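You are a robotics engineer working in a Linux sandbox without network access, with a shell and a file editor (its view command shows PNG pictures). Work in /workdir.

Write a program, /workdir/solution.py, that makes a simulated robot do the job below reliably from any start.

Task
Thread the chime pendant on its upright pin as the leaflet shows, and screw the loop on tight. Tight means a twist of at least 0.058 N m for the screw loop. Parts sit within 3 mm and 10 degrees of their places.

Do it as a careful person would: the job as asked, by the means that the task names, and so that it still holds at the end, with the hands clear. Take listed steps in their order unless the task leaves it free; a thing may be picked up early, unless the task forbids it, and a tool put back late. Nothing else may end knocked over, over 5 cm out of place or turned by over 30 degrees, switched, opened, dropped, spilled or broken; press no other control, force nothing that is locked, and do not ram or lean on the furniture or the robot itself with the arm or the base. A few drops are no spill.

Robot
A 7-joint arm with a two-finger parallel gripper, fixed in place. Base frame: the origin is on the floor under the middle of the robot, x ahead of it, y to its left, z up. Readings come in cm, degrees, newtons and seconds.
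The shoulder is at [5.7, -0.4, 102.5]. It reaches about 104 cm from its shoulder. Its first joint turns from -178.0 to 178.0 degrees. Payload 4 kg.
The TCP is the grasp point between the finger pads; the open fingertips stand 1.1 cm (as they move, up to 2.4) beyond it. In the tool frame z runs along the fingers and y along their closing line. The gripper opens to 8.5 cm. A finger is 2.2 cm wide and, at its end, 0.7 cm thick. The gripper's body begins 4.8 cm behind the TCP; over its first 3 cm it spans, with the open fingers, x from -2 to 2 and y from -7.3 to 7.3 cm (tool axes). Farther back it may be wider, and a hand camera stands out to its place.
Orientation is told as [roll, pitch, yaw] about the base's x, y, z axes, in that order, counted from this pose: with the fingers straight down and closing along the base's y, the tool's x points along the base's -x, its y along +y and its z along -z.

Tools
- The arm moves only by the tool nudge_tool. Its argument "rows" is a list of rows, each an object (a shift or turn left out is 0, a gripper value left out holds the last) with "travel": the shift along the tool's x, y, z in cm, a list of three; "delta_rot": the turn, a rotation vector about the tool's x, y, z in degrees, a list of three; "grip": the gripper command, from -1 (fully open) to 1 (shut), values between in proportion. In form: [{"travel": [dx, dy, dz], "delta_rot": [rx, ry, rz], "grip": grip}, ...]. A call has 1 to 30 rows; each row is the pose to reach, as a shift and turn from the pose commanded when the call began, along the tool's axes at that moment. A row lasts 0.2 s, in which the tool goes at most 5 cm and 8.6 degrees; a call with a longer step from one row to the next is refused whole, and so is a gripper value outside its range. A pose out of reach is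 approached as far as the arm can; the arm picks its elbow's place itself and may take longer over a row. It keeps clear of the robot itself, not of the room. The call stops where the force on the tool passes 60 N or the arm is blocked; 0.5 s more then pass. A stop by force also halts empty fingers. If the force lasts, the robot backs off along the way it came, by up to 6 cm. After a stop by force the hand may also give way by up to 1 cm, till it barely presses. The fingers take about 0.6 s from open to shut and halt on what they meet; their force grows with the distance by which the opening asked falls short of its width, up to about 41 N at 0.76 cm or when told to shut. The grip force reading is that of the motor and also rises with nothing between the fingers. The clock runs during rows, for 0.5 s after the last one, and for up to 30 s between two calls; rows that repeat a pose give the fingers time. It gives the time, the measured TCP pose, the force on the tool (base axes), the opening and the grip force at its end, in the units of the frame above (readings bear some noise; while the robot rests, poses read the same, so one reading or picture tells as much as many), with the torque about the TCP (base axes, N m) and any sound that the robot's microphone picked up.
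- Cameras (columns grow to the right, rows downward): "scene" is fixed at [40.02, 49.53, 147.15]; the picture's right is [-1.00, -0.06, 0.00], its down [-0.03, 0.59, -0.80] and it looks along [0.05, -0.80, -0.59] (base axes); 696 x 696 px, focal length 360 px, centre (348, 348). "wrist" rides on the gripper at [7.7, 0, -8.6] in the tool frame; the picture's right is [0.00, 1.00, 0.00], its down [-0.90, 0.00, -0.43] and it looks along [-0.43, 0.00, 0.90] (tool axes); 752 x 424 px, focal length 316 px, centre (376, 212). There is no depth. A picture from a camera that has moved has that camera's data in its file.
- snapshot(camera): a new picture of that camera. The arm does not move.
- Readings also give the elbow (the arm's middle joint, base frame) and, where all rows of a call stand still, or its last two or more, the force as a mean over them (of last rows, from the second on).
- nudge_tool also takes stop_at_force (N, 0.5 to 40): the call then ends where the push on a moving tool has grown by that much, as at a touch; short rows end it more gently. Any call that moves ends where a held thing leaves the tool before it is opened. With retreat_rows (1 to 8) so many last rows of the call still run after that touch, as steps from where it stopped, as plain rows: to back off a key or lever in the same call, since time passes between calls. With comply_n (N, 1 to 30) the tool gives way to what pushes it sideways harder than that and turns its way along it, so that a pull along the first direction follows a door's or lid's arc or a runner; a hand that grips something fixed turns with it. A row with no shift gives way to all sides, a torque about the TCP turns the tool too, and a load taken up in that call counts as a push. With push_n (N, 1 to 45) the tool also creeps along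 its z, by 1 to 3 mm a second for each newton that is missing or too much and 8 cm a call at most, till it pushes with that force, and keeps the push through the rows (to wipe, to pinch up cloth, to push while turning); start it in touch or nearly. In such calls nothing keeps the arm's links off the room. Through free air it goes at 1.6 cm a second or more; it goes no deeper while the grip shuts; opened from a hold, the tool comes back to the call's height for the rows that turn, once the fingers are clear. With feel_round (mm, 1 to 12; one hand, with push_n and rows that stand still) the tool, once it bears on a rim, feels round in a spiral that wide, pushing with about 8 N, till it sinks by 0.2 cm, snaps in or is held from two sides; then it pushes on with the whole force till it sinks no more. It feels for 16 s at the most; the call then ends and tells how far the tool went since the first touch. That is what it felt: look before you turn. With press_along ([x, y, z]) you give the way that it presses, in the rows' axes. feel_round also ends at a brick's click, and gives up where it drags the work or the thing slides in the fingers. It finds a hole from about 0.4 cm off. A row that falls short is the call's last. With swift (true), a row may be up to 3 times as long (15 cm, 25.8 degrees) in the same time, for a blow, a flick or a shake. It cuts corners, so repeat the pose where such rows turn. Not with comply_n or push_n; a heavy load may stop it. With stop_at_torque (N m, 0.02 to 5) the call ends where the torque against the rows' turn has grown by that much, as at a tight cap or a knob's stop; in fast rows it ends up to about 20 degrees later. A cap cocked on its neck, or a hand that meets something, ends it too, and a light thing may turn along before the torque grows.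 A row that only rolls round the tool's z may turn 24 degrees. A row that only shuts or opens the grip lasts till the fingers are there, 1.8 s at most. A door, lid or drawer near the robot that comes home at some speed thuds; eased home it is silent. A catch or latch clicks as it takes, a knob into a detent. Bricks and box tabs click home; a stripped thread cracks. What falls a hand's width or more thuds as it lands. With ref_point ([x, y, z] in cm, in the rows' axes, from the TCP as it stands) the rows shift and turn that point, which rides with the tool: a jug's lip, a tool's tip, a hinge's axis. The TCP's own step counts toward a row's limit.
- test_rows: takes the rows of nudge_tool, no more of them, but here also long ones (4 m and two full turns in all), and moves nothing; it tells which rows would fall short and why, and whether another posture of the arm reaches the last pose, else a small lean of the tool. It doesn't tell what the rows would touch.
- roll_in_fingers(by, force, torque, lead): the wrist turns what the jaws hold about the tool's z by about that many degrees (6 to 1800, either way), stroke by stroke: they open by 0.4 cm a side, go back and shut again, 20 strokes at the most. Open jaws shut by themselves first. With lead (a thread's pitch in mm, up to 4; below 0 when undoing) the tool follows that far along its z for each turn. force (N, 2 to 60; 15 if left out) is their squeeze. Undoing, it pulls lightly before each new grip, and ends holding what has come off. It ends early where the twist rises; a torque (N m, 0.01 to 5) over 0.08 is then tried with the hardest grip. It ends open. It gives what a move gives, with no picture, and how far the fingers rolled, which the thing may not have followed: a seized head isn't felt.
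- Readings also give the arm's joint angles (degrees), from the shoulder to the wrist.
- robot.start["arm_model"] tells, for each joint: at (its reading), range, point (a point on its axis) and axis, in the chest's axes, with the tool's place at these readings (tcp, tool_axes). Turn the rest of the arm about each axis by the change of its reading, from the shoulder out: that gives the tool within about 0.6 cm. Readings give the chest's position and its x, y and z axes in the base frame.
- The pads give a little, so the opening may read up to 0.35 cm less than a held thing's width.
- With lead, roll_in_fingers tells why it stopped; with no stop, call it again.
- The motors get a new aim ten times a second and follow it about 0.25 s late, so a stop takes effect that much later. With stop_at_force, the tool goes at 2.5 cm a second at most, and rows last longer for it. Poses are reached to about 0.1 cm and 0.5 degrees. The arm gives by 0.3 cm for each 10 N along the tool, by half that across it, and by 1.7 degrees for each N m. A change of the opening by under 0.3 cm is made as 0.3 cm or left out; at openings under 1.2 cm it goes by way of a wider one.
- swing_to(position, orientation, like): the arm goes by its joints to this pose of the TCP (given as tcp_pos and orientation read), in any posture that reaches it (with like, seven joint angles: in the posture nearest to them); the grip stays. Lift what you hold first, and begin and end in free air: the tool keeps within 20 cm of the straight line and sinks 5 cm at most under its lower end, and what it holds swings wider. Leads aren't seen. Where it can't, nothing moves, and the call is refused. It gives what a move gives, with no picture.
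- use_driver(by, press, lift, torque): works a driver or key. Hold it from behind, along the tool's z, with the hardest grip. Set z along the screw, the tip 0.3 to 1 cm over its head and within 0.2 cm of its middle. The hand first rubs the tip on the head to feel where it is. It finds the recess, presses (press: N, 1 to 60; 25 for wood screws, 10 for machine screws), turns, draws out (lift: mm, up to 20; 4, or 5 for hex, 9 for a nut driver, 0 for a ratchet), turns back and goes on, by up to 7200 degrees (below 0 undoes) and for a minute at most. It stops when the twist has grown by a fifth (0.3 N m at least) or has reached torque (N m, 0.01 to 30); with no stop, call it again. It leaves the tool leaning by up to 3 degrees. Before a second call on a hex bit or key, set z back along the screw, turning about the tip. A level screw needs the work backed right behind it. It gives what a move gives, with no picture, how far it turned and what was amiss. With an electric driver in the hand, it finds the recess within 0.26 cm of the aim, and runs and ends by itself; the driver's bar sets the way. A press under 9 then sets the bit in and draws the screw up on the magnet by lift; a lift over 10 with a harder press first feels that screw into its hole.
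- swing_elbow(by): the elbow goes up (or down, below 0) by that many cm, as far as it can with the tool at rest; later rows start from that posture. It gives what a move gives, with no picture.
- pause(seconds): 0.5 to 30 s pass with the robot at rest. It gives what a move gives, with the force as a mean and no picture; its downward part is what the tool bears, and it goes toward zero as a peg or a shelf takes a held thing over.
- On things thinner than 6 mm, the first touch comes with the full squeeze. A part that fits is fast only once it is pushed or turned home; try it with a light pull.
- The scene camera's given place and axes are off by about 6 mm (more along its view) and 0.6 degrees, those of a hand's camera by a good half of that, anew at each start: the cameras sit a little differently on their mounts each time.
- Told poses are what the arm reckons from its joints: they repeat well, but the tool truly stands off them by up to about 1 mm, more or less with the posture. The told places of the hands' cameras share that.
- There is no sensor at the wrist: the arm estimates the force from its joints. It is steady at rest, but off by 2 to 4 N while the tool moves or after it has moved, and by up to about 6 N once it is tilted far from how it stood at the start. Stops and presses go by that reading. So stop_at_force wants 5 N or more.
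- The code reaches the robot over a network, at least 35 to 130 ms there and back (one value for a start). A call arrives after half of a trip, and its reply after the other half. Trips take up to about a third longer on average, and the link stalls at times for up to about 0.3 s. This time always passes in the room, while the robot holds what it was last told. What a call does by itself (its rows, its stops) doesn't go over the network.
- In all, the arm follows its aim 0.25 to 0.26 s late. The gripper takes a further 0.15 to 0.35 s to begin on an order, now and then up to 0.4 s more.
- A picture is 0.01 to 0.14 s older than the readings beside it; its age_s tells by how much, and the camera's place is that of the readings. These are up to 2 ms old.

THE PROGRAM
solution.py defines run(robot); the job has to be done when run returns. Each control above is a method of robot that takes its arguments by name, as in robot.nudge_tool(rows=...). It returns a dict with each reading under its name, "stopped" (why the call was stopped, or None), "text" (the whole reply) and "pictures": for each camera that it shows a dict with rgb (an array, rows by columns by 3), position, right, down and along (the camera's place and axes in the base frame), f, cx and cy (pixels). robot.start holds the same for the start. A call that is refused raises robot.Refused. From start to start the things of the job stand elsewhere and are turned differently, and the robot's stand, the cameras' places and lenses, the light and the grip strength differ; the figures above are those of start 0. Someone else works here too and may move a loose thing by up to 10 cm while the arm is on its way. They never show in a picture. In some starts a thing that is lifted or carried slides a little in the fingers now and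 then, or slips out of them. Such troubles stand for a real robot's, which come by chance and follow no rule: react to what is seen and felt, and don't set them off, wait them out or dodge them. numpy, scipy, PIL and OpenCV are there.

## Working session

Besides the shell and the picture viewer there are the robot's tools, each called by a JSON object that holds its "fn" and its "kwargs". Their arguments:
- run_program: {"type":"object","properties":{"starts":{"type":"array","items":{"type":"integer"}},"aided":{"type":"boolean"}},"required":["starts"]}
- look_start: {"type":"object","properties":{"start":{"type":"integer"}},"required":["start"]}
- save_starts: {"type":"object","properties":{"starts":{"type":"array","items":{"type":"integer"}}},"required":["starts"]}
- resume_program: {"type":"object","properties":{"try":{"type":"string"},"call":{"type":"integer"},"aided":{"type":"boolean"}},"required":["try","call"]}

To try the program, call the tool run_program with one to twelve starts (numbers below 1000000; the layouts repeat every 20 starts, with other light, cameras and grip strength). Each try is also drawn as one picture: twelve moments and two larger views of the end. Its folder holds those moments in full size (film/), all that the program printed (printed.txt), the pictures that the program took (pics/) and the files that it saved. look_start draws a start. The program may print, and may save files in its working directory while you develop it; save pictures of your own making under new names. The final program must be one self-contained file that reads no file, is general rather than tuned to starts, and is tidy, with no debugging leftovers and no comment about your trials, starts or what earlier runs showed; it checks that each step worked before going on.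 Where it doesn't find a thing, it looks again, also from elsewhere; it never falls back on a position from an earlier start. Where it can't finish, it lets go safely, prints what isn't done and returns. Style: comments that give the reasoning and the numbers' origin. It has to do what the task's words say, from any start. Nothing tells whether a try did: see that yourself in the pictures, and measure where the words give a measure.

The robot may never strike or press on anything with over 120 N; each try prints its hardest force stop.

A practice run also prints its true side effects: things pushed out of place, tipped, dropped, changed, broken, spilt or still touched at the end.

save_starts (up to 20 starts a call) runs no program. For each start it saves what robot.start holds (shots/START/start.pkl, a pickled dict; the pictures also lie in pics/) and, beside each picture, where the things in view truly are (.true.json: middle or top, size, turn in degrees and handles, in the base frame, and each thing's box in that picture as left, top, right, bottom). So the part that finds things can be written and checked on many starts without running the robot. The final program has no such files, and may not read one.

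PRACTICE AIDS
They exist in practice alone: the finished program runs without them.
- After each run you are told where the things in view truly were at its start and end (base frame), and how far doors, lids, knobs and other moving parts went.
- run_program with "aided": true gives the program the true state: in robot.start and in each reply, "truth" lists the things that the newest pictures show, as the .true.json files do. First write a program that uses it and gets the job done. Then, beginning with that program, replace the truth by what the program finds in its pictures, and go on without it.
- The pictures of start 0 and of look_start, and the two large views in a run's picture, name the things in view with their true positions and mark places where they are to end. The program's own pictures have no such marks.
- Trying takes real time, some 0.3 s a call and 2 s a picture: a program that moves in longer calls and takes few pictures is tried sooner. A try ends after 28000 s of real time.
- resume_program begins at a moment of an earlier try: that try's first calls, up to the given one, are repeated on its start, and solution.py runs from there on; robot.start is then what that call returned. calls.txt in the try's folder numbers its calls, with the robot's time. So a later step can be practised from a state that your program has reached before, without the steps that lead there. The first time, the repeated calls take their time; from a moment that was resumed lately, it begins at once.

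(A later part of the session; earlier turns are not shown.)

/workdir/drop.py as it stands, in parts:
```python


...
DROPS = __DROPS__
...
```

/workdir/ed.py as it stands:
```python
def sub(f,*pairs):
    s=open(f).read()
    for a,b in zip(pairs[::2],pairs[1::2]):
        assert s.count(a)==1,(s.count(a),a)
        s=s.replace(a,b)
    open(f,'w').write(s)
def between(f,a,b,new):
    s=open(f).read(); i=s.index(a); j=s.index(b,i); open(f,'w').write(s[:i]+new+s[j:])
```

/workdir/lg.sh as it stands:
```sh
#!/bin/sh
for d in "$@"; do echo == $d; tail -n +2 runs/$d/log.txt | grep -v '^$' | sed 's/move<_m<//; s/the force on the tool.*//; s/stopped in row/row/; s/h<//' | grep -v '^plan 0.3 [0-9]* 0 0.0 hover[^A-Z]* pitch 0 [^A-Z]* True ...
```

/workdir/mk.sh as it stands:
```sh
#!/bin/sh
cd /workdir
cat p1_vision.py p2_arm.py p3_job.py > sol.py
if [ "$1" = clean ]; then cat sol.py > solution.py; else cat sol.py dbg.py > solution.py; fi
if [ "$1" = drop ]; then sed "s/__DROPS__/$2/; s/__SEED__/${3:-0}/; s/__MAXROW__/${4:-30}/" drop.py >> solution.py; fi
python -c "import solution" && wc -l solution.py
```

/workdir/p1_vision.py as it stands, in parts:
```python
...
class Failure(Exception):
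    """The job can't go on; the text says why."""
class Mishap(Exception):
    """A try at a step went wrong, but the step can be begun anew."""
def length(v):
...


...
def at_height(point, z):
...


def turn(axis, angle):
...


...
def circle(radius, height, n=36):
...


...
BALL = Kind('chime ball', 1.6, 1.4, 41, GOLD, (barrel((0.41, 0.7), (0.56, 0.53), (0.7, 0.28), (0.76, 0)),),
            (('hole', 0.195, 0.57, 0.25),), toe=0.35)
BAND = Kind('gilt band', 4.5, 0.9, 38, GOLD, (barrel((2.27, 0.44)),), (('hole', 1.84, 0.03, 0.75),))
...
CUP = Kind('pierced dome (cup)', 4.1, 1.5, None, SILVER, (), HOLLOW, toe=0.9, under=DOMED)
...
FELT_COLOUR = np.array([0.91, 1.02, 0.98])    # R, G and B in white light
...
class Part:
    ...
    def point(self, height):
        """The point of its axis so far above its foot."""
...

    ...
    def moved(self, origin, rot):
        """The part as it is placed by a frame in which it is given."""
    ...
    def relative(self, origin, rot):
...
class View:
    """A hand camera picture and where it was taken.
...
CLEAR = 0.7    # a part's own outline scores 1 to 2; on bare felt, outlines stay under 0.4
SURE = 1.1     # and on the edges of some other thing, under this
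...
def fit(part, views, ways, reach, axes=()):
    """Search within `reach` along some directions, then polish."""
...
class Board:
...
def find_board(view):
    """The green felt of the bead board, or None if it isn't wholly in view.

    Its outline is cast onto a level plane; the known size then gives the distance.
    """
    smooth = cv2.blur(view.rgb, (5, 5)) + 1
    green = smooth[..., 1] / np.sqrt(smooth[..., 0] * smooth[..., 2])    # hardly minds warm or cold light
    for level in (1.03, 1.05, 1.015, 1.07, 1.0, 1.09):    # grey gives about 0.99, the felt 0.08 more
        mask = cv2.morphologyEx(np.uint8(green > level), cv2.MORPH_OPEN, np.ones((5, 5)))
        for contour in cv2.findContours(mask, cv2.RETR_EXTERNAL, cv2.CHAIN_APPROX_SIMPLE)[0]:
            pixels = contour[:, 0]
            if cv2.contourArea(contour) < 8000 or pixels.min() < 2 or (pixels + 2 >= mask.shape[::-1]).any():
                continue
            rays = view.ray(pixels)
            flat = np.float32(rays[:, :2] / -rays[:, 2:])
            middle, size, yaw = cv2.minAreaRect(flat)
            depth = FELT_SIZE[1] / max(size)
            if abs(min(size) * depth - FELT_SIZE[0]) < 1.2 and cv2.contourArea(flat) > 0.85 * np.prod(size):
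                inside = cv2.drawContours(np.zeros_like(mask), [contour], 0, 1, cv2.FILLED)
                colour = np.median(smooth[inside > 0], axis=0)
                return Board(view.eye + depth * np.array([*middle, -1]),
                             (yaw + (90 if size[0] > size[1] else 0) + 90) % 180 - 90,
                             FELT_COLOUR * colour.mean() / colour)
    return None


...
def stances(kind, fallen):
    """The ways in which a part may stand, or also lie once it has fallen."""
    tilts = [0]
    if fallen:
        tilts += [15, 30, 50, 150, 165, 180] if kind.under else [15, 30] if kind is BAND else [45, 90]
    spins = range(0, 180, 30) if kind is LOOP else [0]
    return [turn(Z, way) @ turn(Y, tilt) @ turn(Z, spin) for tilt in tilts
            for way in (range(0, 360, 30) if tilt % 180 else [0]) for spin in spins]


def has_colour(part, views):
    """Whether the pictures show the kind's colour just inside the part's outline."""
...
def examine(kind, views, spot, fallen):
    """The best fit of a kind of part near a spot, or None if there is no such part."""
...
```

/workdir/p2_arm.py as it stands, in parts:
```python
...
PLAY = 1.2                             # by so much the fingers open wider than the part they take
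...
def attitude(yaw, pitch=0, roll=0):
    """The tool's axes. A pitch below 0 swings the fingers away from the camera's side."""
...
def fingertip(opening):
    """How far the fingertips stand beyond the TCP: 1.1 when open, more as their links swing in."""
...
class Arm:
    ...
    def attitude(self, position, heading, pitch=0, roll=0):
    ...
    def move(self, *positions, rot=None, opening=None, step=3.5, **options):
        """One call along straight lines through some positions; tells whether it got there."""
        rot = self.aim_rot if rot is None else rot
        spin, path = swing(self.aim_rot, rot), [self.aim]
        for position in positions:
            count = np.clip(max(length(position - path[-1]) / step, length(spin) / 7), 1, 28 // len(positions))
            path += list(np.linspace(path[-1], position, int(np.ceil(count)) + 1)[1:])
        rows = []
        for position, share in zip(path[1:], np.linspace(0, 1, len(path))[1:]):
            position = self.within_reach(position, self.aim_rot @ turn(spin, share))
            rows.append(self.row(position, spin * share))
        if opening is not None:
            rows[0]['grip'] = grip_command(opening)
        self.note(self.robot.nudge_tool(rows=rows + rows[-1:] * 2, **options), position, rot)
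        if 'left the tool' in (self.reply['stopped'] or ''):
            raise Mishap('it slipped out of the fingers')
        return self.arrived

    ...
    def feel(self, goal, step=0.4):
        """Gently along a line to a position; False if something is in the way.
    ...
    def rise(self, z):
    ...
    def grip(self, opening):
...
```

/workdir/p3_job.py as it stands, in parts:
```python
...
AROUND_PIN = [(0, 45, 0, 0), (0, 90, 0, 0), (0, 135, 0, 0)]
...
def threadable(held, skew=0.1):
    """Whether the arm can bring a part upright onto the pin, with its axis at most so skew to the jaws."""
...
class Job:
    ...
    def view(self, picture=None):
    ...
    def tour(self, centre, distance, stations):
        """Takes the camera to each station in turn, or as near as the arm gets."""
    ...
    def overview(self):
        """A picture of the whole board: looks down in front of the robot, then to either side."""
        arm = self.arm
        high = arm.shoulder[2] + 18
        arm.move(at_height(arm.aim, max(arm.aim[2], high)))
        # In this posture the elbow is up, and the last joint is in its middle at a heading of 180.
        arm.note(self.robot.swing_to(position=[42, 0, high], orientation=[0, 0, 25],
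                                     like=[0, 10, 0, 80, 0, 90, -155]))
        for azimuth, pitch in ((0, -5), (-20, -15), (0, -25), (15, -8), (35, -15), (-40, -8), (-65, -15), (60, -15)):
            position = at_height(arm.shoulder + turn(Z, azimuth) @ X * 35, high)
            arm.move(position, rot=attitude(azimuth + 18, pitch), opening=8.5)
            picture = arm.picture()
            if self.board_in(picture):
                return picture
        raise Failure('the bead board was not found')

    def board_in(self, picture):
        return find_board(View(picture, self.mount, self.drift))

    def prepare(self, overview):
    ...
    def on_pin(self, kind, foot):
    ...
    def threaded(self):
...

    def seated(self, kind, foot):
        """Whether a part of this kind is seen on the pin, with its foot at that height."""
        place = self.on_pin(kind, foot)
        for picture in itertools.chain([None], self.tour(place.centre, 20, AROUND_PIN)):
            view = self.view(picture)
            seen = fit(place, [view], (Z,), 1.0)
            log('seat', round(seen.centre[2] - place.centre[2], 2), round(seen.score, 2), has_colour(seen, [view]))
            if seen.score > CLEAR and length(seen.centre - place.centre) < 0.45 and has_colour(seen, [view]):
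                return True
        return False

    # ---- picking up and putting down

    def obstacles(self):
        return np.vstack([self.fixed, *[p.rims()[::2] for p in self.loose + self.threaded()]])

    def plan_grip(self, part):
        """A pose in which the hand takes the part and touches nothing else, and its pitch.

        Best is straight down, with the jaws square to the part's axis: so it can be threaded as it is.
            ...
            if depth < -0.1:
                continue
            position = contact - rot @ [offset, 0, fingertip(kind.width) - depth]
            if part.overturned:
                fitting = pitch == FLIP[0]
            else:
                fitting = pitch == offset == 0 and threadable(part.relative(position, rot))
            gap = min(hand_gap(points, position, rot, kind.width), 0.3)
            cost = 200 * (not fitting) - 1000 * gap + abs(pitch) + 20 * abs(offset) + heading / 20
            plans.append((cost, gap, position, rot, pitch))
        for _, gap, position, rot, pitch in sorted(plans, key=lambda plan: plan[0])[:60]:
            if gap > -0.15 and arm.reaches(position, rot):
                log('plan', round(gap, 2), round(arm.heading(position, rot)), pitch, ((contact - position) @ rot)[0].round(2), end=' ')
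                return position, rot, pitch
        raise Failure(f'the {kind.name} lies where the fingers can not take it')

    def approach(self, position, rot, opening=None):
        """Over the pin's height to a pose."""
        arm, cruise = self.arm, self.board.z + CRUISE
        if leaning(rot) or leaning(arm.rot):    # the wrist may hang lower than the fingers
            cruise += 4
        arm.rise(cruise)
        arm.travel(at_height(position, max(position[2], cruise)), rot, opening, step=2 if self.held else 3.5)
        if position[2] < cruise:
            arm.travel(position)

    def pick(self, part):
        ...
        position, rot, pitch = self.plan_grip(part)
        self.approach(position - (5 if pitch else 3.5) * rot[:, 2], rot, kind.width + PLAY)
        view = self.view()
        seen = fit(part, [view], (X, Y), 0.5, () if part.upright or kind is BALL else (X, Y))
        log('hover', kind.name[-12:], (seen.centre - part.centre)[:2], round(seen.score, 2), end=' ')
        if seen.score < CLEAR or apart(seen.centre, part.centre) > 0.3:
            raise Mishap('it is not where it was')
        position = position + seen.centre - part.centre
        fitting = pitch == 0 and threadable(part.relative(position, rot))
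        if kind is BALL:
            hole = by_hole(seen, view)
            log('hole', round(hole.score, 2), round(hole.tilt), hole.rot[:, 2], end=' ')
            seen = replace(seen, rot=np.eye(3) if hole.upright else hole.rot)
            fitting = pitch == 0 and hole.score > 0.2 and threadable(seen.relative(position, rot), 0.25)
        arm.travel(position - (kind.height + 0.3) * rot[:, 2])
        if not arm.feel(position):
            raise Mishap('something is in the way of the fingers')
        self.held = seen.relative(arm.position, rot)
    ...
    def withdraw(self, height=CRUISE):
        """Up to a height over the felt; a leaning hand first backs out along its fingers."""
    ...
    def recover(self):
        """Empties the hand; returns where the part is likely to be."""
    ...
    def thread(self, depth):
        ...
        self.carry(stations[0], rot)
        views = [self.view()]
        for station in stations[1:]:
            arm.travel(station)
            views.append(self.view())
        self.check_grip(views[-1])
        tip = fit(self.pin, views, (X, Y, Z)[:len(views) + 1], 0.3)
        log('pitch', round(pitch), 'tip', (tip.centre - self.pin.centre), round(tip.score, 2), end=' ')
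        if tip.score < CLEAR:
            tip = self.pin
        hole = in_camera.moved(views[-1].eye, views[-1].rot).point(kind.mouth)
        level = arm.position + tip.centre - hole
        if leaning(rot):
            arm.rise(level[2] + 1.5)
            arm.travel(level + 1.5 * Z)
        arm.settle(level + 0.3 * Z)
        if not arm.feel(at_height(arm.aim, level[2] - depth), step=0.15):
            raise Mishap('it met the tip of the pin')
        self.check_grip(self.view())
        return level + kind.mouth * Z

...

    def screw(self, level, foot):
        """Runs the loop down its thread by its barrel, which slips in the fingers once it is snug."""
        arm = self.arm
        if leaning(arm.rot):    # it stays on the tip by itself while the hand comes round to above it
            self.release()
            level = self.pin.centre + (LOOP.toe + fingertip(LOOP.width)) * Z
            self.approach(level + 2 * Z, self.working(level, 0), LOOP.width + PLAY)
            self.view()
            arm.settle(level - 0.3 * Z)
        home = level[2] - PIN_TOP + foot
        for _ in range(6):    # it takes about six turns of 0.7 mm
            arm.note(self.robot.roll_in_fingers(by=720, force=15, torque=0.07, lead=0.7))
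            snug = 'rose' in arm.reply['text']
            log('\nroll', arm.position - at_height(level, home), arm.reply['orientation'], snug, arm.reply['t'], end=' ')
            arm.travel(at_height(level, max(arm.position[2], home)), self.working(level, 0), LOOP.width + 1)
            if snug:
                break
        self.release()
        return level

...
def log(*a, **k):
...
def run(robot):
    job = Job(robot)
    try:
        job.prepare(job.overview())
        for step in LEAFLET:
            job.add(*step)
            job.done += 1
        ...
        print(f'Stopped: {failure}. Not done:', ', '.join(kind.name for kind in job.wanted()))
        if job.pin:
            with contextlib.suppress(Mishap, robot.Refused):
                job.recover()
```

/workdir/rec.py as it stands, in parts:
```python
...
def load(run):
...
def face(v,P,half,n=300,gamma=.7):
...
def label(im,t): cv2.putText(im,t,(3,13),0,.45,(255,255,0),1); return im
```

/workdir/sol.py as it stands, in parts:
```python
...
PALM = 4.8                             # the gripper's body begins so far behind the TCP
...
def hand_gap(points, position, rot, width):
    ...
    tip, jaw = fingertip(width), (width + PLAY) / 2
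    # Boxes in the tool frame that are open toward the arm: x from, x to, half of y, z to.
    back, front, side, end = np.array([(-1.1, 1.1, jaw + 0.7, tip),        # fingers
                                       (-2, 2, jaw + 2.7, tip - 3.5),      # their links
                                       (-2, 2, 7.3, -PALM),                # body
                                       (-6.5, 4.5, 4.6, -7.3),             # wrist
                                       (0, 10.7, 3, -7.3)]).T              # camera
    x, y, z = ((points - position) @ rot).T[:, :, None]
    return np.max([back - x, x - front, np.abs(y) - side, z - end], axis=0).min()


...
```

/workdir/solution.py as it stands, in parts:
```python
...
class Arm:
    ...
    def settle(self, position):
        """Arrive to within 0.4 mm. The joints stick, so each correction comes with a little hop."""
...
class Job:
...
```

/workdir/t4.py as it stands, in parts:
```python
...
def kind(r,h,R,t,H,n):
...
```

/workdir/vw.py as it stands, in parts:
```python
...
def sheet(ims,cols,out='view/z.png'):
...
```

```bash
cd /workdir && cp p1_vision.py p1_v4.py && cp p2_arm.py p2_v4.py && cp p3_job.py p3_v4.py && python - <<'E'
from ed import *
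sub('p1_vision.py',
"""                colour = np.median(smooth[inside > 0], axis=0)
                return Board(view.eye + depth * np.array([*middle, -1]),
                             (yaw + (90 if size[0] > size[1] else 0) + 90) % 180 - 90,
                             FELT_COLOUR * colour.mean() / colour)
""",
"""                colour = np.median(smooth[inside > 0], axis=0)
                balance = FELT_COLOUR * colour.mean() / colour
                if balance.max() < 1.4 * balance.min():    # a camera's cast is milder than that; brown wood gives 2
                    return Board(view.eye + depth * np.array([*middle, -1]),
                                 (yaw + (90 if size[0] > size[1] else 0) + 90) % 180 - 90, balance)
""")
sub('p2_arm.py',
"""        if 'left the tool' in (self.reply['stopped'] or ''):
            raise Mishap('it slipped out of the fingers')
""",
"""        stopped = self.reply['stopped'] or ''
        if 'passed its limit' in stopped:
            raise Failure('the hand ran into something')
        if 'left the tool' in stopped:
            raise Mishap('it slipped out of the fingers')
""")
sub('p3_job.py',
"arm.move(position, rot=attitude(azimuth + 18, pitch), opening=8.5)",
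"arm.move(position, rot=attitude(azimuth + 18, pitch), opening=0.5)    # open fingers hide more",
"""        return find_board(View(picture, self.mount, self.drift))
""",
"""        \"\"\"The board as a picture shows it; once it is known, it can only have slid on the table.\"\"\"
        board = find_board(View(picture, self.mount, self.drift))
        return None if board and self.board and abs(board.z - self.board.z) > 3 else board
""",
"cost = 200 * (not fitting)","cost = 300 * (not fitting)",
"""        if tip.score < CLEAR:
            tip = self.pin
        hole = in_camera.moved(views[-1].eye, views[-1].rot).point(kind.mouth)
        level = arm.position + tip.centre - hole
""",
"""        target = (tip if tip.score > CLEAR else self.pin).centre
        if kind is BAND:    # it has to meet the cup's rim rather than the pin, which may lean a little
            cup = fit(next(p for p in self.threaded() if p.kind is CUP), views, (X, Y, Z), 0.3)
            log('cup', cup.centre - target, round(cup.score, 2), end=' ')
            target = at_height(cup.centre, target[2]) if cup.score > SURE else target
        level = arm.position + target - in_camera.moved(views[-1].eye, views[-1].rot).point(kind.mouth)
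""",
"""        if job.pin:
            with contextlib.suppress(Mishap, robot.Refused):
                job.recover()
""",
"""        with contextlib.suppress(Failure, Mishap, robot.Refused):
            if job.pin:
                job.recover()
            else:    # the hand is empty
                job.arm.rise(job.arm.position[2] + 10)
""")
between('p3_job.py',"    def seated(self, kind, foot):","    # ---- picking up and putting down",
'''    def seen_at(self, place):
        """The part as it is seen at its place on the pin, or None."""
        leans = [np.eye(3)] + [turn(Z, way) @ turn(Y, 9) for way in range(0, 360, 60)]
        for picture in itertools.chain([None], self.tour(place.centre, 20, AROUND_PIN)):
            views = [self.view(picture)]
            if place.kind.wide:    # it has more play, and may sit askew
                seen = max((fit(replace(place, rot=rot), views, (X, Y), 0.4, (X, Y)) for rot in leans),
                           key=lambda p: p.score)
            else:
                seen = fit(place, views, (Z,), 1.0)
            log('seat', seen.centre - place.centre, round(seen.tilt), round(seen.score, 2), has_colour(seen, views))
            if seen.score > CLEAR and length(seen.centre - place.centre) < 0.45 and has_colour(seen, views):
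                return seen
        return None

''')
sub('p3_job.py',
"""    def screw(self, level, foot):
""",
'''    def seated(self, kind, foot):
        """Whether a part is in its place. One that has caught on the rim below is nudged home by the jaws."""
        arm, place = self.arm, self.on_pin(kind, foot)
        position = place.point(kind.toe + 0.35 + fingertip(kind.width))    # the fingertips clear that rim
        for heading in (45, 135, 90, 180):
            seen = self.seen_at(place)
            if not seen or seen.tilt < 4:    # caught, it leans by 6 degrees or more; the fit errs by 2
                return bool(seen)
            self.approach(position + 2 * Z, arm.attitude(position, heading), kind.width + PLAY)
            if arm.feel(position):
                arm.grip(kind.width + 0.05)
                arm.grip(kind.width + PLAY)
            self.withdraw()
        raise Failure(f'the {kind.name} stays askew on the pin')

    def screw(self, level, foot):
''')
E
./mk.sh; python - <<'E'
import glob,pickle,numpy as np
for f in sorted(glob.glob('/workdir/runs/*/rec.pkl')):
    R=pickle.load(open(f,'rb'))
    if R.get('board') is not None:
        b=R['board'][2]; print(round(b.max()/b.min(),2),end=' ')
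E
```

```text
1312 solution.py
1.03 1.22 1.06 1.05 1.11 1.02 1.02 1.09 1.02 1.18 1.12 1.02 1.06 1.01 1.01 1.06 1.01 1.01 1.02 1.07 1.04 1.03 1.08 1.13 1.13 1.05 1.22 1.97 1.07 1.07 
```

```bash
cd /workdir && sed -i 's/if balance.max() < 1.4 \* balance.min():    # a camera.s cast is milder than that; brown wood gives 2/if balance.max() < 1.5 * balance.min():    # a colour cast is milder; brown wood needs 2/' p1_vision.py && cat > skew.py <<'E'


# ---- deliberate mis-aim of the band for practice
_sd = Job.slide_down
def _s(self, level, foot, gap):
    if self.held.kind is BAND:
        w = (abs(self.mount).sum() * 1e6) % 360
        d = 0.33 * turn(Z, w) @ X
        log('\nSKEW', d)
        self.arm.settle(self.arm.position + d)
    return _sd(self, level, foot, gap)
Job.slide_down = _s
_add = Job.add
def _a(self, *step):
    if self.done == 7: raise Failure('practice ends')
    return _add(self, *step)
Job.add = _a
E
./mk.sh drop "[3]" 1 30 && cat skew.py >> solution.py && python -c "import solution"
```

```text
1336 solution.py
```

{"fn": "run_program", "kwargs": {"starts": [42,43,16,17], "aided": true}}

```text
start 42: the program ran to its end; ended at 386 s after 272 calls; force stops 0; side effects: none; picture: runs/024_start42/film.png
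truly, at the start (base frame, cm): carnelian bead middle [55.0, 8.0, 92.3], turned -90.0 degrees; pierced dome middle [64.5, 10.0, 92.6], turned -90.0 degrees; chime ball middle [55.0, 18.5, 92.6], turned -90.0 degrees; gilt band middle [64.5, 18.5, 92.3], turned -90.0 degrees; pierced dome middle [64.5, -10.0, 92.6], turned -90.0 degrees; fluted spacer middle [55.0, -13.2, 92.1], turned -90.0 degrees; turquoise bead middle [60.9, -18.5, 92.4], turned -90.0 degrees; lapis bead middle [55.0, 13.2, 92.3], turned -90.0 degrees; fluted spacer middle [55.0, -18.5, 92.1], turned -90.0 degrees; carnelian bead middle [66.7, -18.5, 92.3], turned -90.0 degrees; screw loop middle [54.3, 0.0, 93.0], turned -90.0 degrees; pendant pin middle [60.5, 0.0, 96.8], turned -90.0 degrees; bead board middle [60.5, 0.0, 91.4], turned -90.0 degrees
truly, at the end (base frame, cm): pierced dome middle [60.3, 0.1, 95.4], turned -29.0 degrees; chime ball middle [60.4, 0.1, 95.9], turned -30.0 degrees; gilt band middle [59.8, 0.5, 96.2], turned -36.0 degrees; pierced dome middle [64.5, -10.0, 92.6], turned -90.0 degrees; fluted spacer middle [55.0, -13.2, 92.1], turned -90.0 degrees; turquoise bead middle [60.9, -18.5, 92.4], turned -90.0 degrees; lapis bead middle [55.0, 13.2, 92.3], turned -90.0 degrees; fluted spacer middle [55.0, -18.5, 92.1], turned -90.0 degrees; carnelian bead middle [66.7, -18.5, 92.3], turned -90.0 degrees; screw loop middle [54.3, 0.0, 93.0], turned -90.0 degrees; pendant pin middle [60.5, 0.0, 96.8], turned -90.0 degrees; bead board middle [60.5, 0.0, 91.4], turned -90.0 degrees; pendant leaflet middle [79.5, 1.4, 102.0], turned -90.0 degrees; parts dish middle [80.5, -33.0, 90.9], turned -90.0 degrees; hand file middle [88.0, -32.5, 91.1], turned -86.0 degrees
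Step 4, chime ball: it slipped out of the fingers.
Step 4, chime ball: it slipped out of the fingers.
Stopped: a gilt band was not found. Not done: gilt band, pierced dome (cap), fluted spacer, turquoise bead, lapis bead, fluted spacer, carnelian bead, screw loop

start 43: the program ran to its end; ended at 362 s after 244 calls; force stops 0; side effects: none; picture: runs/024_start43/film.png
truly, at the start (base frame, cm): carnelian bead middle [60.0, 13.0, 92.3], turned -90.0 degrees; fluted spacer middle [60.0, -3.0, 92.1], turned -90.0 degrees; pierced dome middle [69.5, 15.0, 92.6], turned -90.0 degrees; chime ball middle [60.0, 23.5, 92.6], turned -90.0 degrees; gilt band middle [69.5, 23.5, 92.3], turned -90.0 degrees; pierced dome middle [69.5, -5.0, 92.6], turned -90.0 degrees; fluted spacer middle [60.0, -8.2, 92.1], turned -90.0 degrees; turquoise bead middle [65.9, -13.5, 92.4], turned -90.0 degrees; fluted spacer middle [60.0, -13.5, 92.1], turned -90.0 degrees; carnelian bead middle [71.7, -13.5, 92.3], turned -90.0 degrees; screw loop middle [59.3, 5.0, 93.0], turned -90.0 degrees; pendant pin middle [65.5, 5.0, 96.8], turned -90.0 degrees; bead board middle [65.5, 5.0, 91.4], turned -90.0 degrees
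truly, at the end (base frame, cm): fluted spacer middle [65.5, 5.0, 94.3], turned -9.0 degrees; pierced dome middle [65.5, 5.0, 95.3], turned -28.0 degrees; chime ball middle [65.5, 5.0, 95.7], turned -22.0 degrees; gilt band middle [64.6, 5.8, 95.8], turned -34.0 degrees; pierced dome middle [65.4, 5.1, 97.7], turned -8.0 degrees; fluted spacer middle [60.0, -8.2, 92.1], turned -90.0 degrees; turquoise bead middle [65.9, -13.5, 92.4], turned -90.0 degrees; lapis bead middle [60.0, 18.2, 92.3], turned -90.0 degrees; fluted spacer middle [60.0, -13.5, 92.1], turned -90.0 degrees; carnelian bead middle [71.7, -13.5, 92.3], turned -90.0 degrees; screw loop middle [59.3, 5.0, 93.0], turned -90.0 degrees; pendant pin middle [65.4, 5.1, 96.8], turned -90.0 degrees; bead board middle [65.5, 5.0, 91.4], turned -90.0 degrees; pendant leaflet middle [84.5, 5.8, 102.0], turned -90.0 degrees; binding wire spool middle [86.0, -17.5, 92.5], turned -90.0 degrees; medium doming die middle [86.0, 32.0, 92.6], turned -90.0 degrees
Step 4, chime ball: it slipped out of the fingers.
Stopped: the pierced dome (cap) stays askew on the pin. Not done: pierced dome (cap), fluted spacer, turquoise bead, lapis bead, fluted spacer, carnelian bead, screw loop

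start 16: the program ran to its end; ended at 510 s after 337 calls; force stops 0; side effects: none; picture: runs/024_start16/film.png
truly, at the start (base frame, cm): carnelian bead middle [45.0, -2.0, 92.3], turned -90.0 degrees; fluted spacer middle [45.0, -18.0, 92.1], turned -90.0 degrees; pierced dome middle [54.5, 0.0, 92.6], turned -90.0 degrees; chime ball middle [45.0, 8.5, 92.6], turned -90.0 degrees; gilt band middle [54.5, 8.5, 92.3], turned -90.0 degrees; pierced dome middle [54.5, -20.0, 92.6], turned -90.0 degrees; fluted spacer middle [45.0, -23.2, 92.1], turned -90.0 degrees; turquoise bead middle [50.9, -28.5, 92.4], turned -90.0 degrees; lapis bead middle [45.0, 3.2, 92.3], turned -90.0 degrees; fluted spacer middle [45.0, -28.5, 92.1], turned -90.0 degrees; carnelian bead middle [56.7, -28.5, 92.3], turned -90.0 degrees; screw loop middle [44.3, -10.0, 93.0], turned -90.0 degrees; pendant pin middle [50.5, -10.0, 96.8], turned -90.0 degrees; bead board middle [50.5, -10.0, 91.4], turned -90.0 degrees; pendant leaflet middle [69.5, -9.2, 102.0], turned -90.0 degrees; medium doming die middle [71.0, 17.0, 92.6], turned -90.0 degrees
truly, at the end (base frame, cm): fluted spacer middle [50.5, -10.1, 94.3], turned -3.0 degrees; pierced dome middle [50.5, -10.1, 95.3], turned 38.0 degrees; chime ball middle [50.5, -10.0, 95.7], turned 92.0 degrees; gilt band middle [51.4, -9.7, 95.9], turned -52.0 degrees; pierced dome middle [54.5, -20.0, 92.6], turned -90.0 degrees; fluted spacer middle [45.0, -23.2, 92.1], turned -90.0 degrees; turquoise bead middle [50.9, -28.5, 92.4], turned -90.0 degrees; lapis bead middle [45.0, 3.2, 92.3], turned -90.0 degrees; fluted spacer middle [45.0, -28.5, 92.1], turned -90.0 degrees; carnelian bead middle [56.7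, -28.5, 92.3], turned -90.0 degrees; screw loop middle [44.3, -10.0, 93.0], turned -90.0 degrees; pendant pin middle [50.6, -10.0, 96.8], turned -90.0 degrees; bead board middle [50.5, -10.0, 91.4], turned -90.0 degrees; pendant leaflet middle [69.5, -9.2, 102.0], turned -90.0 degrees; binding wire spool middle [71.0, -32.5, 92.5], turned -90.0 degrees; medium doming die middle [71.0, 17.0, 92.6], turned -90.0 degrees
Step 3, pierced dome (cup): it moved in the fingers.
Step 3, pierced dome (cup): it is not where it was.
Step 4, chime ball: it slipped out of the fingers.
Step 4, chime ball: it moved in the fingers.
Stopped: the gilt band stays askew on the pin. Not done: gilt band, pierced dome (cap), fluted spacer, turquoise bead, lapis bead, fluted spacer, carnelian bead, screw loop

start 17: the program ran to its end; ended at 359 s after 255 calls; force stops 0; side effects: none; picture: runs/024_start17/film.png
truly, at the start (base frame, cm): carnelian bead middle [45.0, 3.0, 92.3], turned -90.0 degrees; fluted spacer middle [45.0, -13.0, 92.1], turned -90.0 degrees; pierced dome middle [54.5, 5.0, 92.6], turned -90.0 degrees; chime ball middle [45.0, 13.5, 92.6], turned -90.0 degrees; gilt band middle [54.5, 13.5, 92.3], turned -90.0 degrees; pierced dome middle [54.5, -15.0, 92.6], turned -90.0 degrees; fluted spacer middle [45.0, -18.2, 92.1], turned -90.0 degrees; turquoise bead middle [50.9, -23.5, 92.4], turned -90.0 degrees; lapis bead middle [45.0, 8.2, 92.3], turned -90.0 degrees; fluted spacer middle [45.0, -23.5, 92.1], turned -90.0 degrees; carnelian bead middle [56.7, -23.5, 92.3], turned -90.0 degrees; screw loop middle [44.3, -5.0, 93.0], turned -90.0 degrees; pendant pin middle [50.5, -5.0, 96.8], turned -90.0 degrees
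truly, at the end (base frame, cm): carnelian bead middle [50.5, -5.0, 93.6], turned -27.0 degrees; fluted spacer middle [50.5, -4.9, 94.3], turned -8.0 degrees; pierced dome middle [50.5, -5.0, 95.3], turned -31.0 degrees; chime ball middle [50.5, -5.0, 95.7], turned -40.0 degrees; gilt band middle [50.0, -4.0, 95.8], turned 21.0 degrees; pierced dome middle [54.5, -15.0, 92.6], turned -90.0 degrees; fluted spacer middle [45.0, -18.2, 92.1], turned -90.0 degrees; turquoise bead middle [50.9, -23.5, 92.4], turned -90.0 degrees; lapis bead middle [45.0, 8.2, 92.3], turned -90.0 degrees; fluted spacer middle [45.0, -23.5, 92.1], turned -90.0 degrees; carnelian bead middle [56.7, -23.5, 92.3], turned -90.0 degrees; screw loop middle [44.3, -5.0, 93.0], turned -90.0 degrees; pendant pin middle [50.5, -4.9, 96.8], turned -90.0 degrees; bead board middle [50.5, -5.0, 91.4], turned -90.0 degrees; pendant leaflet middle [69.5, -4.2, 102.0], turned -90.0 degrees; binding wire spool middle [71.0, -27.5, 92.5], turned -90.0 degrees
Step 4, chime ball: it slipped out of the fingers.
Step 5, gilt band: it moved in the fingers.
Stopped: the gilt band stays askew on the pin. Not done: gilt band, pierced dome (cap), fluted spacer, turquoise bead, lapis bead, fluted spacer, carnelian bead, screw loop
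```

```bash
cd /workdir && ./lg.sh 024_start42 024_start43 024_start16 024_start17
```

```text
== 024_start42
plan 0.3 20 0 0.0 hover chime ball [ 0.01 -0.06] 1.74 hole 1.04 3 [-0.02 -0.05  1.  ] grip [-0.01  0.05  2.11] 1.1 1.57 16   stop 107 travel<thread<add<_a [60.38, 7.21, 97.72] [-1.1, -0.3, 0.4] 1.34 row 7: the held thing left the tool; the 
MISHAP 107 it slipped out of the fingers
  short 110 [ 60.4   7.2 120.5] [ 59.46   7.01 119.79] [-0.4, -0.7, 40.8] [9.0, 37.8, 7.3, 23.6, -5.2, 117.9, -145.0]
found chime ball [59.08 10.07 91.87] 0 [0. 0. 1.] 1.77
hole 20 0.9 3 [-0.03 -0.04  1.  ]; plan 0.3 20 0 0.0 hover chime ball [-0.01 -0.02] 1.78 hole 1.0 0 [0. 0. 1.] grip [-0.09  0.03  2.14] 1.11 1.57 19 
DROP chime ball at [-1.4 10.   4.1]
MISHAP 138 it slipped out of the fingers
  short 140 [ 59.1  10.  120.5] [ 58.83  10.03 119.4 ] [-0.2, -0.2, 30.7] [10.6, 37.9, -0.4, 24.4, 0.5, 117.5, -160.1]
found chime ball [58.98 10.21 91.87] 0 [0. 0. 1.] 1.77
hole 20 0.89 0 [0. 0. 1.]; plan 0.3 20 0 0.0 hover chime ball [ 0.01 -0.03] 1.78 hole 0.95 0 [0. 0. 1.] grip [-0.04  0.03  2.07] 1.14 1.54 18 slide 0.00 pitch 0 tip [-0.02  0.01  0.  ] 1.1 slide 0.00 slide 0.00 seat [0.   0.   0.17] 0 1.27 
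plan 0.3 20 0 0.0 hover gilt band [ 0.   -0.05] 2.44 grip [0.01 0.   1.86] 2.15 4.51 18 slide 0.00 pitch 0 tip [-0.02  0.    0.  ] 1.1 cup [-0.03 -0.01 -6.81] 1.74 slide 0.00 
SKEW [-0.3   0.13  0.  ]
slide 0.00 seat [-0.72  0.55  0.  ] 27 2.51 True
seat [-0.7  0.5  0. ] 27 2.55 True
seat [-0.71  0.52  0.  ] 27 2.6 True
seat [-0.76  0.54  0.  ] 27 2.59 True
  short 253 [ 60.3 -16.  119.7] [ 59.03 -15.15 118.74] [-0.8, -0.6, 29.0] [-14.5, 39.7, 7.0, 22.1, -4.9, 117.3, -133.5]
  short 259 [ 60.3  -0.1 119.7] [ 59.98  -0.27 119.59] [-0.3, -0.8, 25.0] [0.0, 37.8, 2.0, 24.1, -1.5, 117.3, -154.1]
  short 267 [ 60.4  14.8 119.7] [ 58.97  14.71 119.63] [-1.0, -2.2, 70.3] [15.2, 38.8, 2.6, 22.0, -3.3, 117.2, -124.5]
  short 271 [ 60.6 -12.2 119.7] [ 59.04 -11.36 119.45] [-1.6, -0.5, 119.5] [-13.6, 38.4, -2.1, 23.3, -0.1, 117.4, -48.6]
== 024_start43
plan 0.3 20 0 0.0 hover chime ball [0.03 0.01] 1.74 hole 0.98 0 [0. 0. 1.] grip [-0.03 -0.08  2.08] 1.08 1.56 21 
DROP chime ball at [ 0.   7.1 15.2]
MISHAP 107 it slipped out of the fingers
  short 108 [ 65.5  12.2 120.5] [ 59.91  11.09 118.72] [-0.5, -0.8, 43.5] [12.6, 39.4, 5.2, 22.7, -3.7, 117.1, -146.8]
found chime ball [65.69 12.37 92.04] 0 [0. 0. 1.] 1.76
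hole 20 0.96 3 [-0.04 -0.03  1.  ]; plan 0.3 20 0 0.0 hover chime ball [0.01 0.01] 1.78 hole 0.93 0 [0. 0. 1.] grip [-0.06 -0.05  2.11] 1.14 1.56 17 slide 0.00 pitch 0 tip [-0.01  0.04  0.  ] 1.16 slide 0.00 slide 0.00 seat [ 0.    0.   -0.
plan 0.3 20 0 0.0 hover gilt band [-0.01 -0.01] 2.46 grip [0.02 0.03 1.83] 2.25 4.52 17 slide 0.00 pitch 0 tip [-0.01 -0.03  0.  ] 1.09 cup [ 0.    0.03 -6.88] 1.78 slide 0.00 
SKEW [-0.29  0.15  0.  ]
slide 0.00 seat [-0.15  0.07  0.  ] 18 0.71 True
seat [-0.59  0.19  0.  ] 19 0.92 True
seat [-0.49  0.32  0.  ] 12 0.81 True
seat [-0.31  0.24  0.  ] 12 0.77 True
seat [-0.12  0.17  0.  ] 0 0.84 True
seat [0.06 0.3  0.  ] 5 1.11 True
seat [-0.3  0.3  0. ] 12 1.03 True
seat [-0.07  0.24  0.  ] 9 0.96 True
== 024_start16
plan 0.3 20 0 0.0 hover d dome (cup) [-0.01 -0.02] 1.37 grip [ 0.02 -0.02  2.42] 1.3 4.08 18 slide -0.20 
MISHAP 84 it moved in the fingers
found pierced dome (cup) [50.36  3.   91.97] 0 [0. 0. 1.] 1.18
plan 0.3 20 0 0.0 hover d dome (cup) [-0.33  0.25] 0.08 
MISHAP 107 it is not where it was
found pierced dome (cup) [50.64 -3.13 91.97] 0 [0. 0. 1.] 1.23
plan 0.3 20 0 0.0 hover chime ball [ 0.04 -0.01] 1.6 hole 0.63 3 [ 0.02 -0.05  1.  ] grip [-0.05  0.04  2.09] 0.99 1.53 18 
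DROP chime ball at [-5.5 18.5  4.7]
MISHAP 164 it slipped out of the fingers
found chime ball [44.97  8.79 92.72] 18 [-0.02  0.31  0.95] 1.34
hole 20 0.53 18 [-0.05  0.31  0.95]; plan 0.3 70 0 0.0 hover chime ball [-0.01  0.03] 1.38 hole 0.3 24 [0.02 0.41 0.91] grip [0.02 0.03 1.89] 0.78 1.56 18 slide -0.50 
MISHAP 200 it moved in the fingers
found chime ball [50.12  3.75 92.02] 83 [-0.5   0.86  0.13] 1.26
hole 20 0.08 18 [ 0.08 -0.3   0.95]; hole 84 0.21 90 [ 0.21 -0.98  0.  ]; hole 148 0.21 90 [ 0.21 -0.98  0.  ]; hole 212 0.21 90 [ 0.21 -0.98  0.  ]; hole 276 0.24 90 [-0.31  0.95  0.  ]; hole 340 0.24 90 [-0.31  0.95  0.  ]; plan 0.3 280 0
plan 0.3 20 0 0.0 hover gilt band [ 0.01 -0.03] 2.25 grip [0.05 0.02 1.86] 2.01 4.53 18 slide 0.00 pitch 0 tip [-0.01 -0.06  0.  ] 0.94 cup [ 0.01  0.04 -6.73] 1.19 slide 0.00 
SKEW [0.32 0.1  0.  ]
slide 0.00 seat [0.34 0.16 0.  ] 10 2.22 True
seat [0.4  0.15 0.  ] 10 2.31 True
seat [0.37 0.08 0.  ] 12 2.24 True
seat [ 0.31 -0.07  0.  ] 13 0.7 True
== 024_start17
plan 0.3 20 0 0.0 hover chime ball [-0.    0.01] 1.61 hole 0.86 3 [-0.02 -0.05  1.  ] grip [-0.06  0.1   2.15] 0.95 1.56 16 
DROP chime ball at [-5.5 18.5  4.7]
MISHAP 106 it slipped out of the fingers
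found chime ball [45.   13.46 92.55] 0 [0. 0. 1.] 1.58
hole 20 0.71 3 [-0.05 -0.03  1.  ]; plan 0.3 20 0 0.0 hover chime ball [-0.04 -0.03] 1.6 hole 0.85 3 [-0.01 -0.05  1.  ] grip [0.02 0.08 2.1 ] 0.91 1.51 16 slide 0.00 pitch 0 tip [ 0.04 -0.03  0.  ] 1.21 slide 0.00 slide 0.00 seat [ 0.    0
plan 0.3 20 0 0.0 hover gilt band [-0.02  0.01] 2.26 grip [ 0.03 -0.    1.87] 1.99 4.52 17 slide -0.12 
MISHAP 165 it moved in the fingers
found gilt band [50.39  9.06 91.6 ] 0 [0. 0. 1.] 2.37
plan 0.3 20 0 0.0 hover gilt band [-0.02 -0.03] 2.39 grip [-0.03 -0.03  1.88] 2.1 4.52 16 slide -0.04 pitch 0 tip [ 0.05 -0.06  0.  ] 1.21 cup [-0.04  0.01 -6.86] 1.53 slide 0.00 
SKEW [-0.15  0.29  0.  ]
slide 0.00 seat [-0.18  0.21  0.  ] 8 0.58 True
seat [-0.45  0.45  0.  ] 25 0.83 True
seat [-0.17  0.2   0.  ] 7 0.78 True
seat [-0.41  0.19  0.  ] 19 0.72 True
seat [-0.36  0.47  0.  ] 22 0.8 True
seat [-0.17  0.24  0.  ] 9 0.79 True
seat [-0.1  0.2  0. ] 10 0.6 False
seat [-0.48  0.46  0.  ] 27 0.79 True
seat [-0.16  0.19  0.  ] 9 0.8 True
seat [-0.13  0.18  0.  ] 10 0.62 True
seat [-0.24  0.48  0.  ] 24 0.82 True
seat [-0.02  0.27  0.  ] 6 0.73 True
```

```bash
cd /workdir && cat > u9.py <<'E'
import sys,glob
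from sol import *
from rec import *
ims=[]
for run in ['024_start42','024_start43','024_start16','024_start17']:
    R=load(run); b=Board(*R['board'])
    S=[s for s in R['shots'] if s['step']==4 and 'seen_at' in s['name']]
    for s in S[:4]:
        T=[t for t in s['truth'] if 'band' in t['name']]
        v=View(s['pic'],R['mount'],R['drift'],b.balance)
        im,to=face(v,b.centre+5*Z,4,n=260,gamma=.9); ims.append(label(im,f"{s['call']} {T and T[0]['centre']} t{T and T[0]['tilt']}"))
    ims+= [ims[-1]*0]*(-len(ims)%4)
sheet(ims,4)
E
python u9.py
```

```text
(no output)
```

View /workdir/view/z.png

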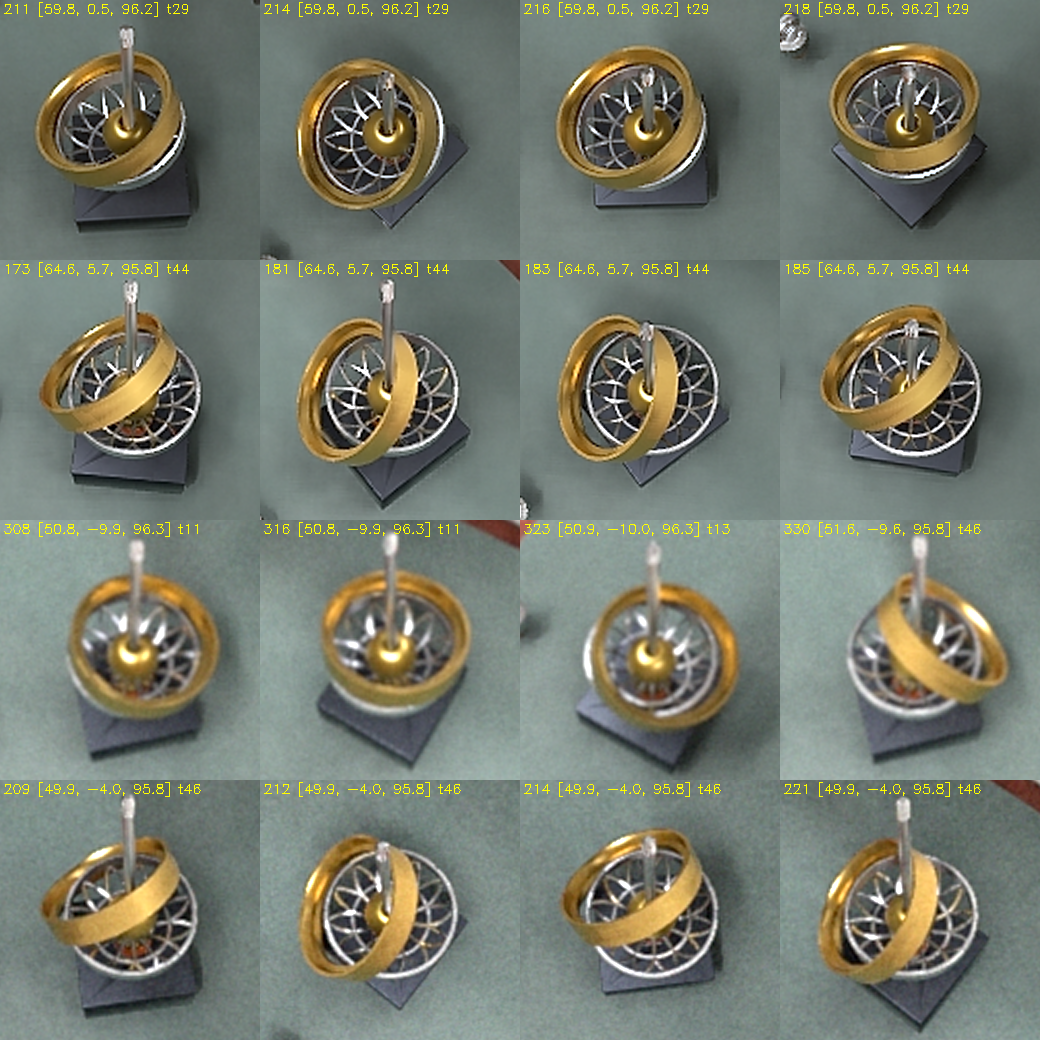

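```bash
cd /workdir && python - <<'E'
from ed import *
between('p3_job.py',"    def seated(self, kind, foot):","    def screw(self, level, foot):","")
between('p3_job.py',"    def seen_at(self, place):","    # ---- picking up and putting down",
'''    def seated(self, kind, foot):
        """Whether a part is seen in its place on the pin. A wide one that hangs askew there counts as loose."""
        place, views = self.on_pin(kind, foot), []

        def home(part, score):    # caught on a rim, a part leans by 6 degrees or more; the fit errs by 2
            return part.score > score and length(part.centre - place.centre) < 0.45 and part.tilt < 4

        for picture in itertools.chain([None], self.tour(place.centre, 20, AROUND_PIN)):
            view = self.view(picture)
            views.append(view)
            seen = fit(place, [view], (X, Y), 0.2, (X, Y)) if kind.wide else fit(place, [view], (Z,), 1.0)
            log('seat', seen.centre - place.centre, round(seen.tilt), round(seen.score, 2), has_colour(seen, [view]))
            if home(seen, SURE if kind.wide else CLEAR) and has_colour(seen, [view]):
                return True
        if kind.wide:
            fits = [examine(kind, views, place.centre + shift, True) for shift in circle(0.8, 0, 4) @ turn(Z, 45)]
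            seen = max((p for p in fits if p and not p.overturned), key=lambda p: p.score, default=None)
            if seen: log('askew?', seen.centre - place.centre, round(seen.tilt), round(seen.score, 2))
            if seen and home(seen, CLEAR):
                return True
            if seen and seen.score > SURE:
                self.loose.append(seen)
        return False

''')
sub('p3_job.py',
"""            cost = 300 * (not fitting) - 1000 * gap + abs(pitch) + 20 * abs(offset) + heading / 20
""",
"""            cost = (300 * (not fitting) - 1000 * gap + 200 * kind.wide * abs(axis @ rot[:, 1])
                    + abs(pitch) + 20 * abs(offset) + heading / 20)
""",
"""            cruise += 4
""",
"""            cruise += 4
        elif self.held:    # and so may a part that is held aslant
            cruise = max(cruise, self.pin.centre[2] + 1 - self.held.moved(0 * Z, arm.rot).bottom)
""",
"""        fitting = pitch == 0 and threadable(part.relative(position, rot))
        if kind is BALL:""",
"""        fitting = pitch == 0 and threadable(part.relative(position, rot))
        if kind is BALL:""")
sub('p2_arm.py',
"""    # Boxes in the tool frame that are open toward the arm: x from, x to, half of y, z to.
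    back, front, side, end = np.array([(-1.1, 1.1, jaw + 0.7, tip),        # fingers
                                       (-2, 2, jaw + 2.7, tip - 3.5),      # their links
                                       (-2, 2, 7.3, -PALM),                # body
                                       (-6.5, 4.5, 4.6, -7.3),             # wrist
                                       (0, 10.7, 3, -7.3)]).T              # camera
    x, y, z = ((points - position) @ rot).T[:, :, None]
    return np.max([back - x, x - front, np.abs(y) - side, z - end], axis=0).min()
""",
"""    free = width / 2 if width > 3 else -9    # around a wide part there is room between the jaws
    # Pairs of boxes in the tool frame that are open toward the arm: from and to in x and in y, and to in z.
    back, front, inner, outer, end = np.array([(-1.1, 1.1, free, jaw + 0.7, tip),            # fingers
                                               (-2, 2, free - 1, jaw + 2.7, tip - 3.5),      # their links
                                               (-2, 2, -9, 7.3, -PALM),                      # body
                                               (-6.5, 4.5, -9, 4.6, -7.3),                   # wrist
                                               (0, 10.7, -9, 3, -7.3)]).T                    # camera
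    x, y, z = ((points - position) @ rot).T[:, :, None]
    return np.max([back - x, x - front, inner - np.abs(y), np.abs(y) - outer, z - end], axis=0).min()
""")
sub('p1_vision.py',"[15, 30] if kind is BAND","[15, 30, 45] if kind is BAND")
sub('skew.py',"if self.held.kind is BAND:","if self.held.kind is BAND and not _sk:\n        _sk.append(1)","_sd = Job.slide_down","_sd = Job.slide_down; _sk = []")
E
./mk.sh; cat > u9.py <<'E'
import sys,glob,time
from sol import *
from rec import *
for run in ['024_start42','024_start43','024_start17']:
    R=load(run); b=Board(*R['board'])
    S=[s for s in R['shots'] if s['step']==4 and 'seen_at' in s['name']][:4]
    T=[t for t in S[-1]['truth'] if 'band' in t['name']]
    views=[View(s['pic'],R['mount'],R['drift'],b.balance) for s in S]
    t=time.time()
    place=b.centre+4.95*Z
    fits = [examine(BAND, views, place + shift, True) for shift in circle(0.8, 0, 4) @ turn(Z, 45)]
    print(run,T[0]['centre'],T[0]['tilt'],[(p.centre,round(p.tilt),round(p.score,2)) for p in fits if p],time.time()-t)
E
python u9.py
```

```text
1310 solution.py
024_start42 [59.8, 0.5, 96.2] 29 [(array([59.87,  0.53, 95.29]), 16, np.float64(1.13)), (array([59.78,  0.49, 96.26]), 28, np.float64(2.53)), (array([59.78,  0.49, 96.26]), 28, np.float64(2.53))] 4.711759567260742
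024_start43 [64.6, 5.7, 95.8] 44 [(array([64.58,  5.87, 95.99]), 44, np.float64(2.28)), (array([64.58,  5.87, 95.99]), 44, np.float64(2.28))] 4.817600965499878
024_start17 [49.9, -4.0, 95.8] 46 [(array([50.08, -4.56, 95.84]), 23, np.float64(0.74)), (array([49.85, -4.05, 95.77]), 46, np.float64(2.04)), (array([50.08, -4.57, 95.82]), 23, np.float64(0.74))] 4.680496692657471
```

```bash
cd /workdir && sed -i 's/self.done == 7/self.done == 6/' skew.py && ./mk.sh && cat skew.py >> solution.py && python -c "import solution"
```

```text
1310 solution.py
```

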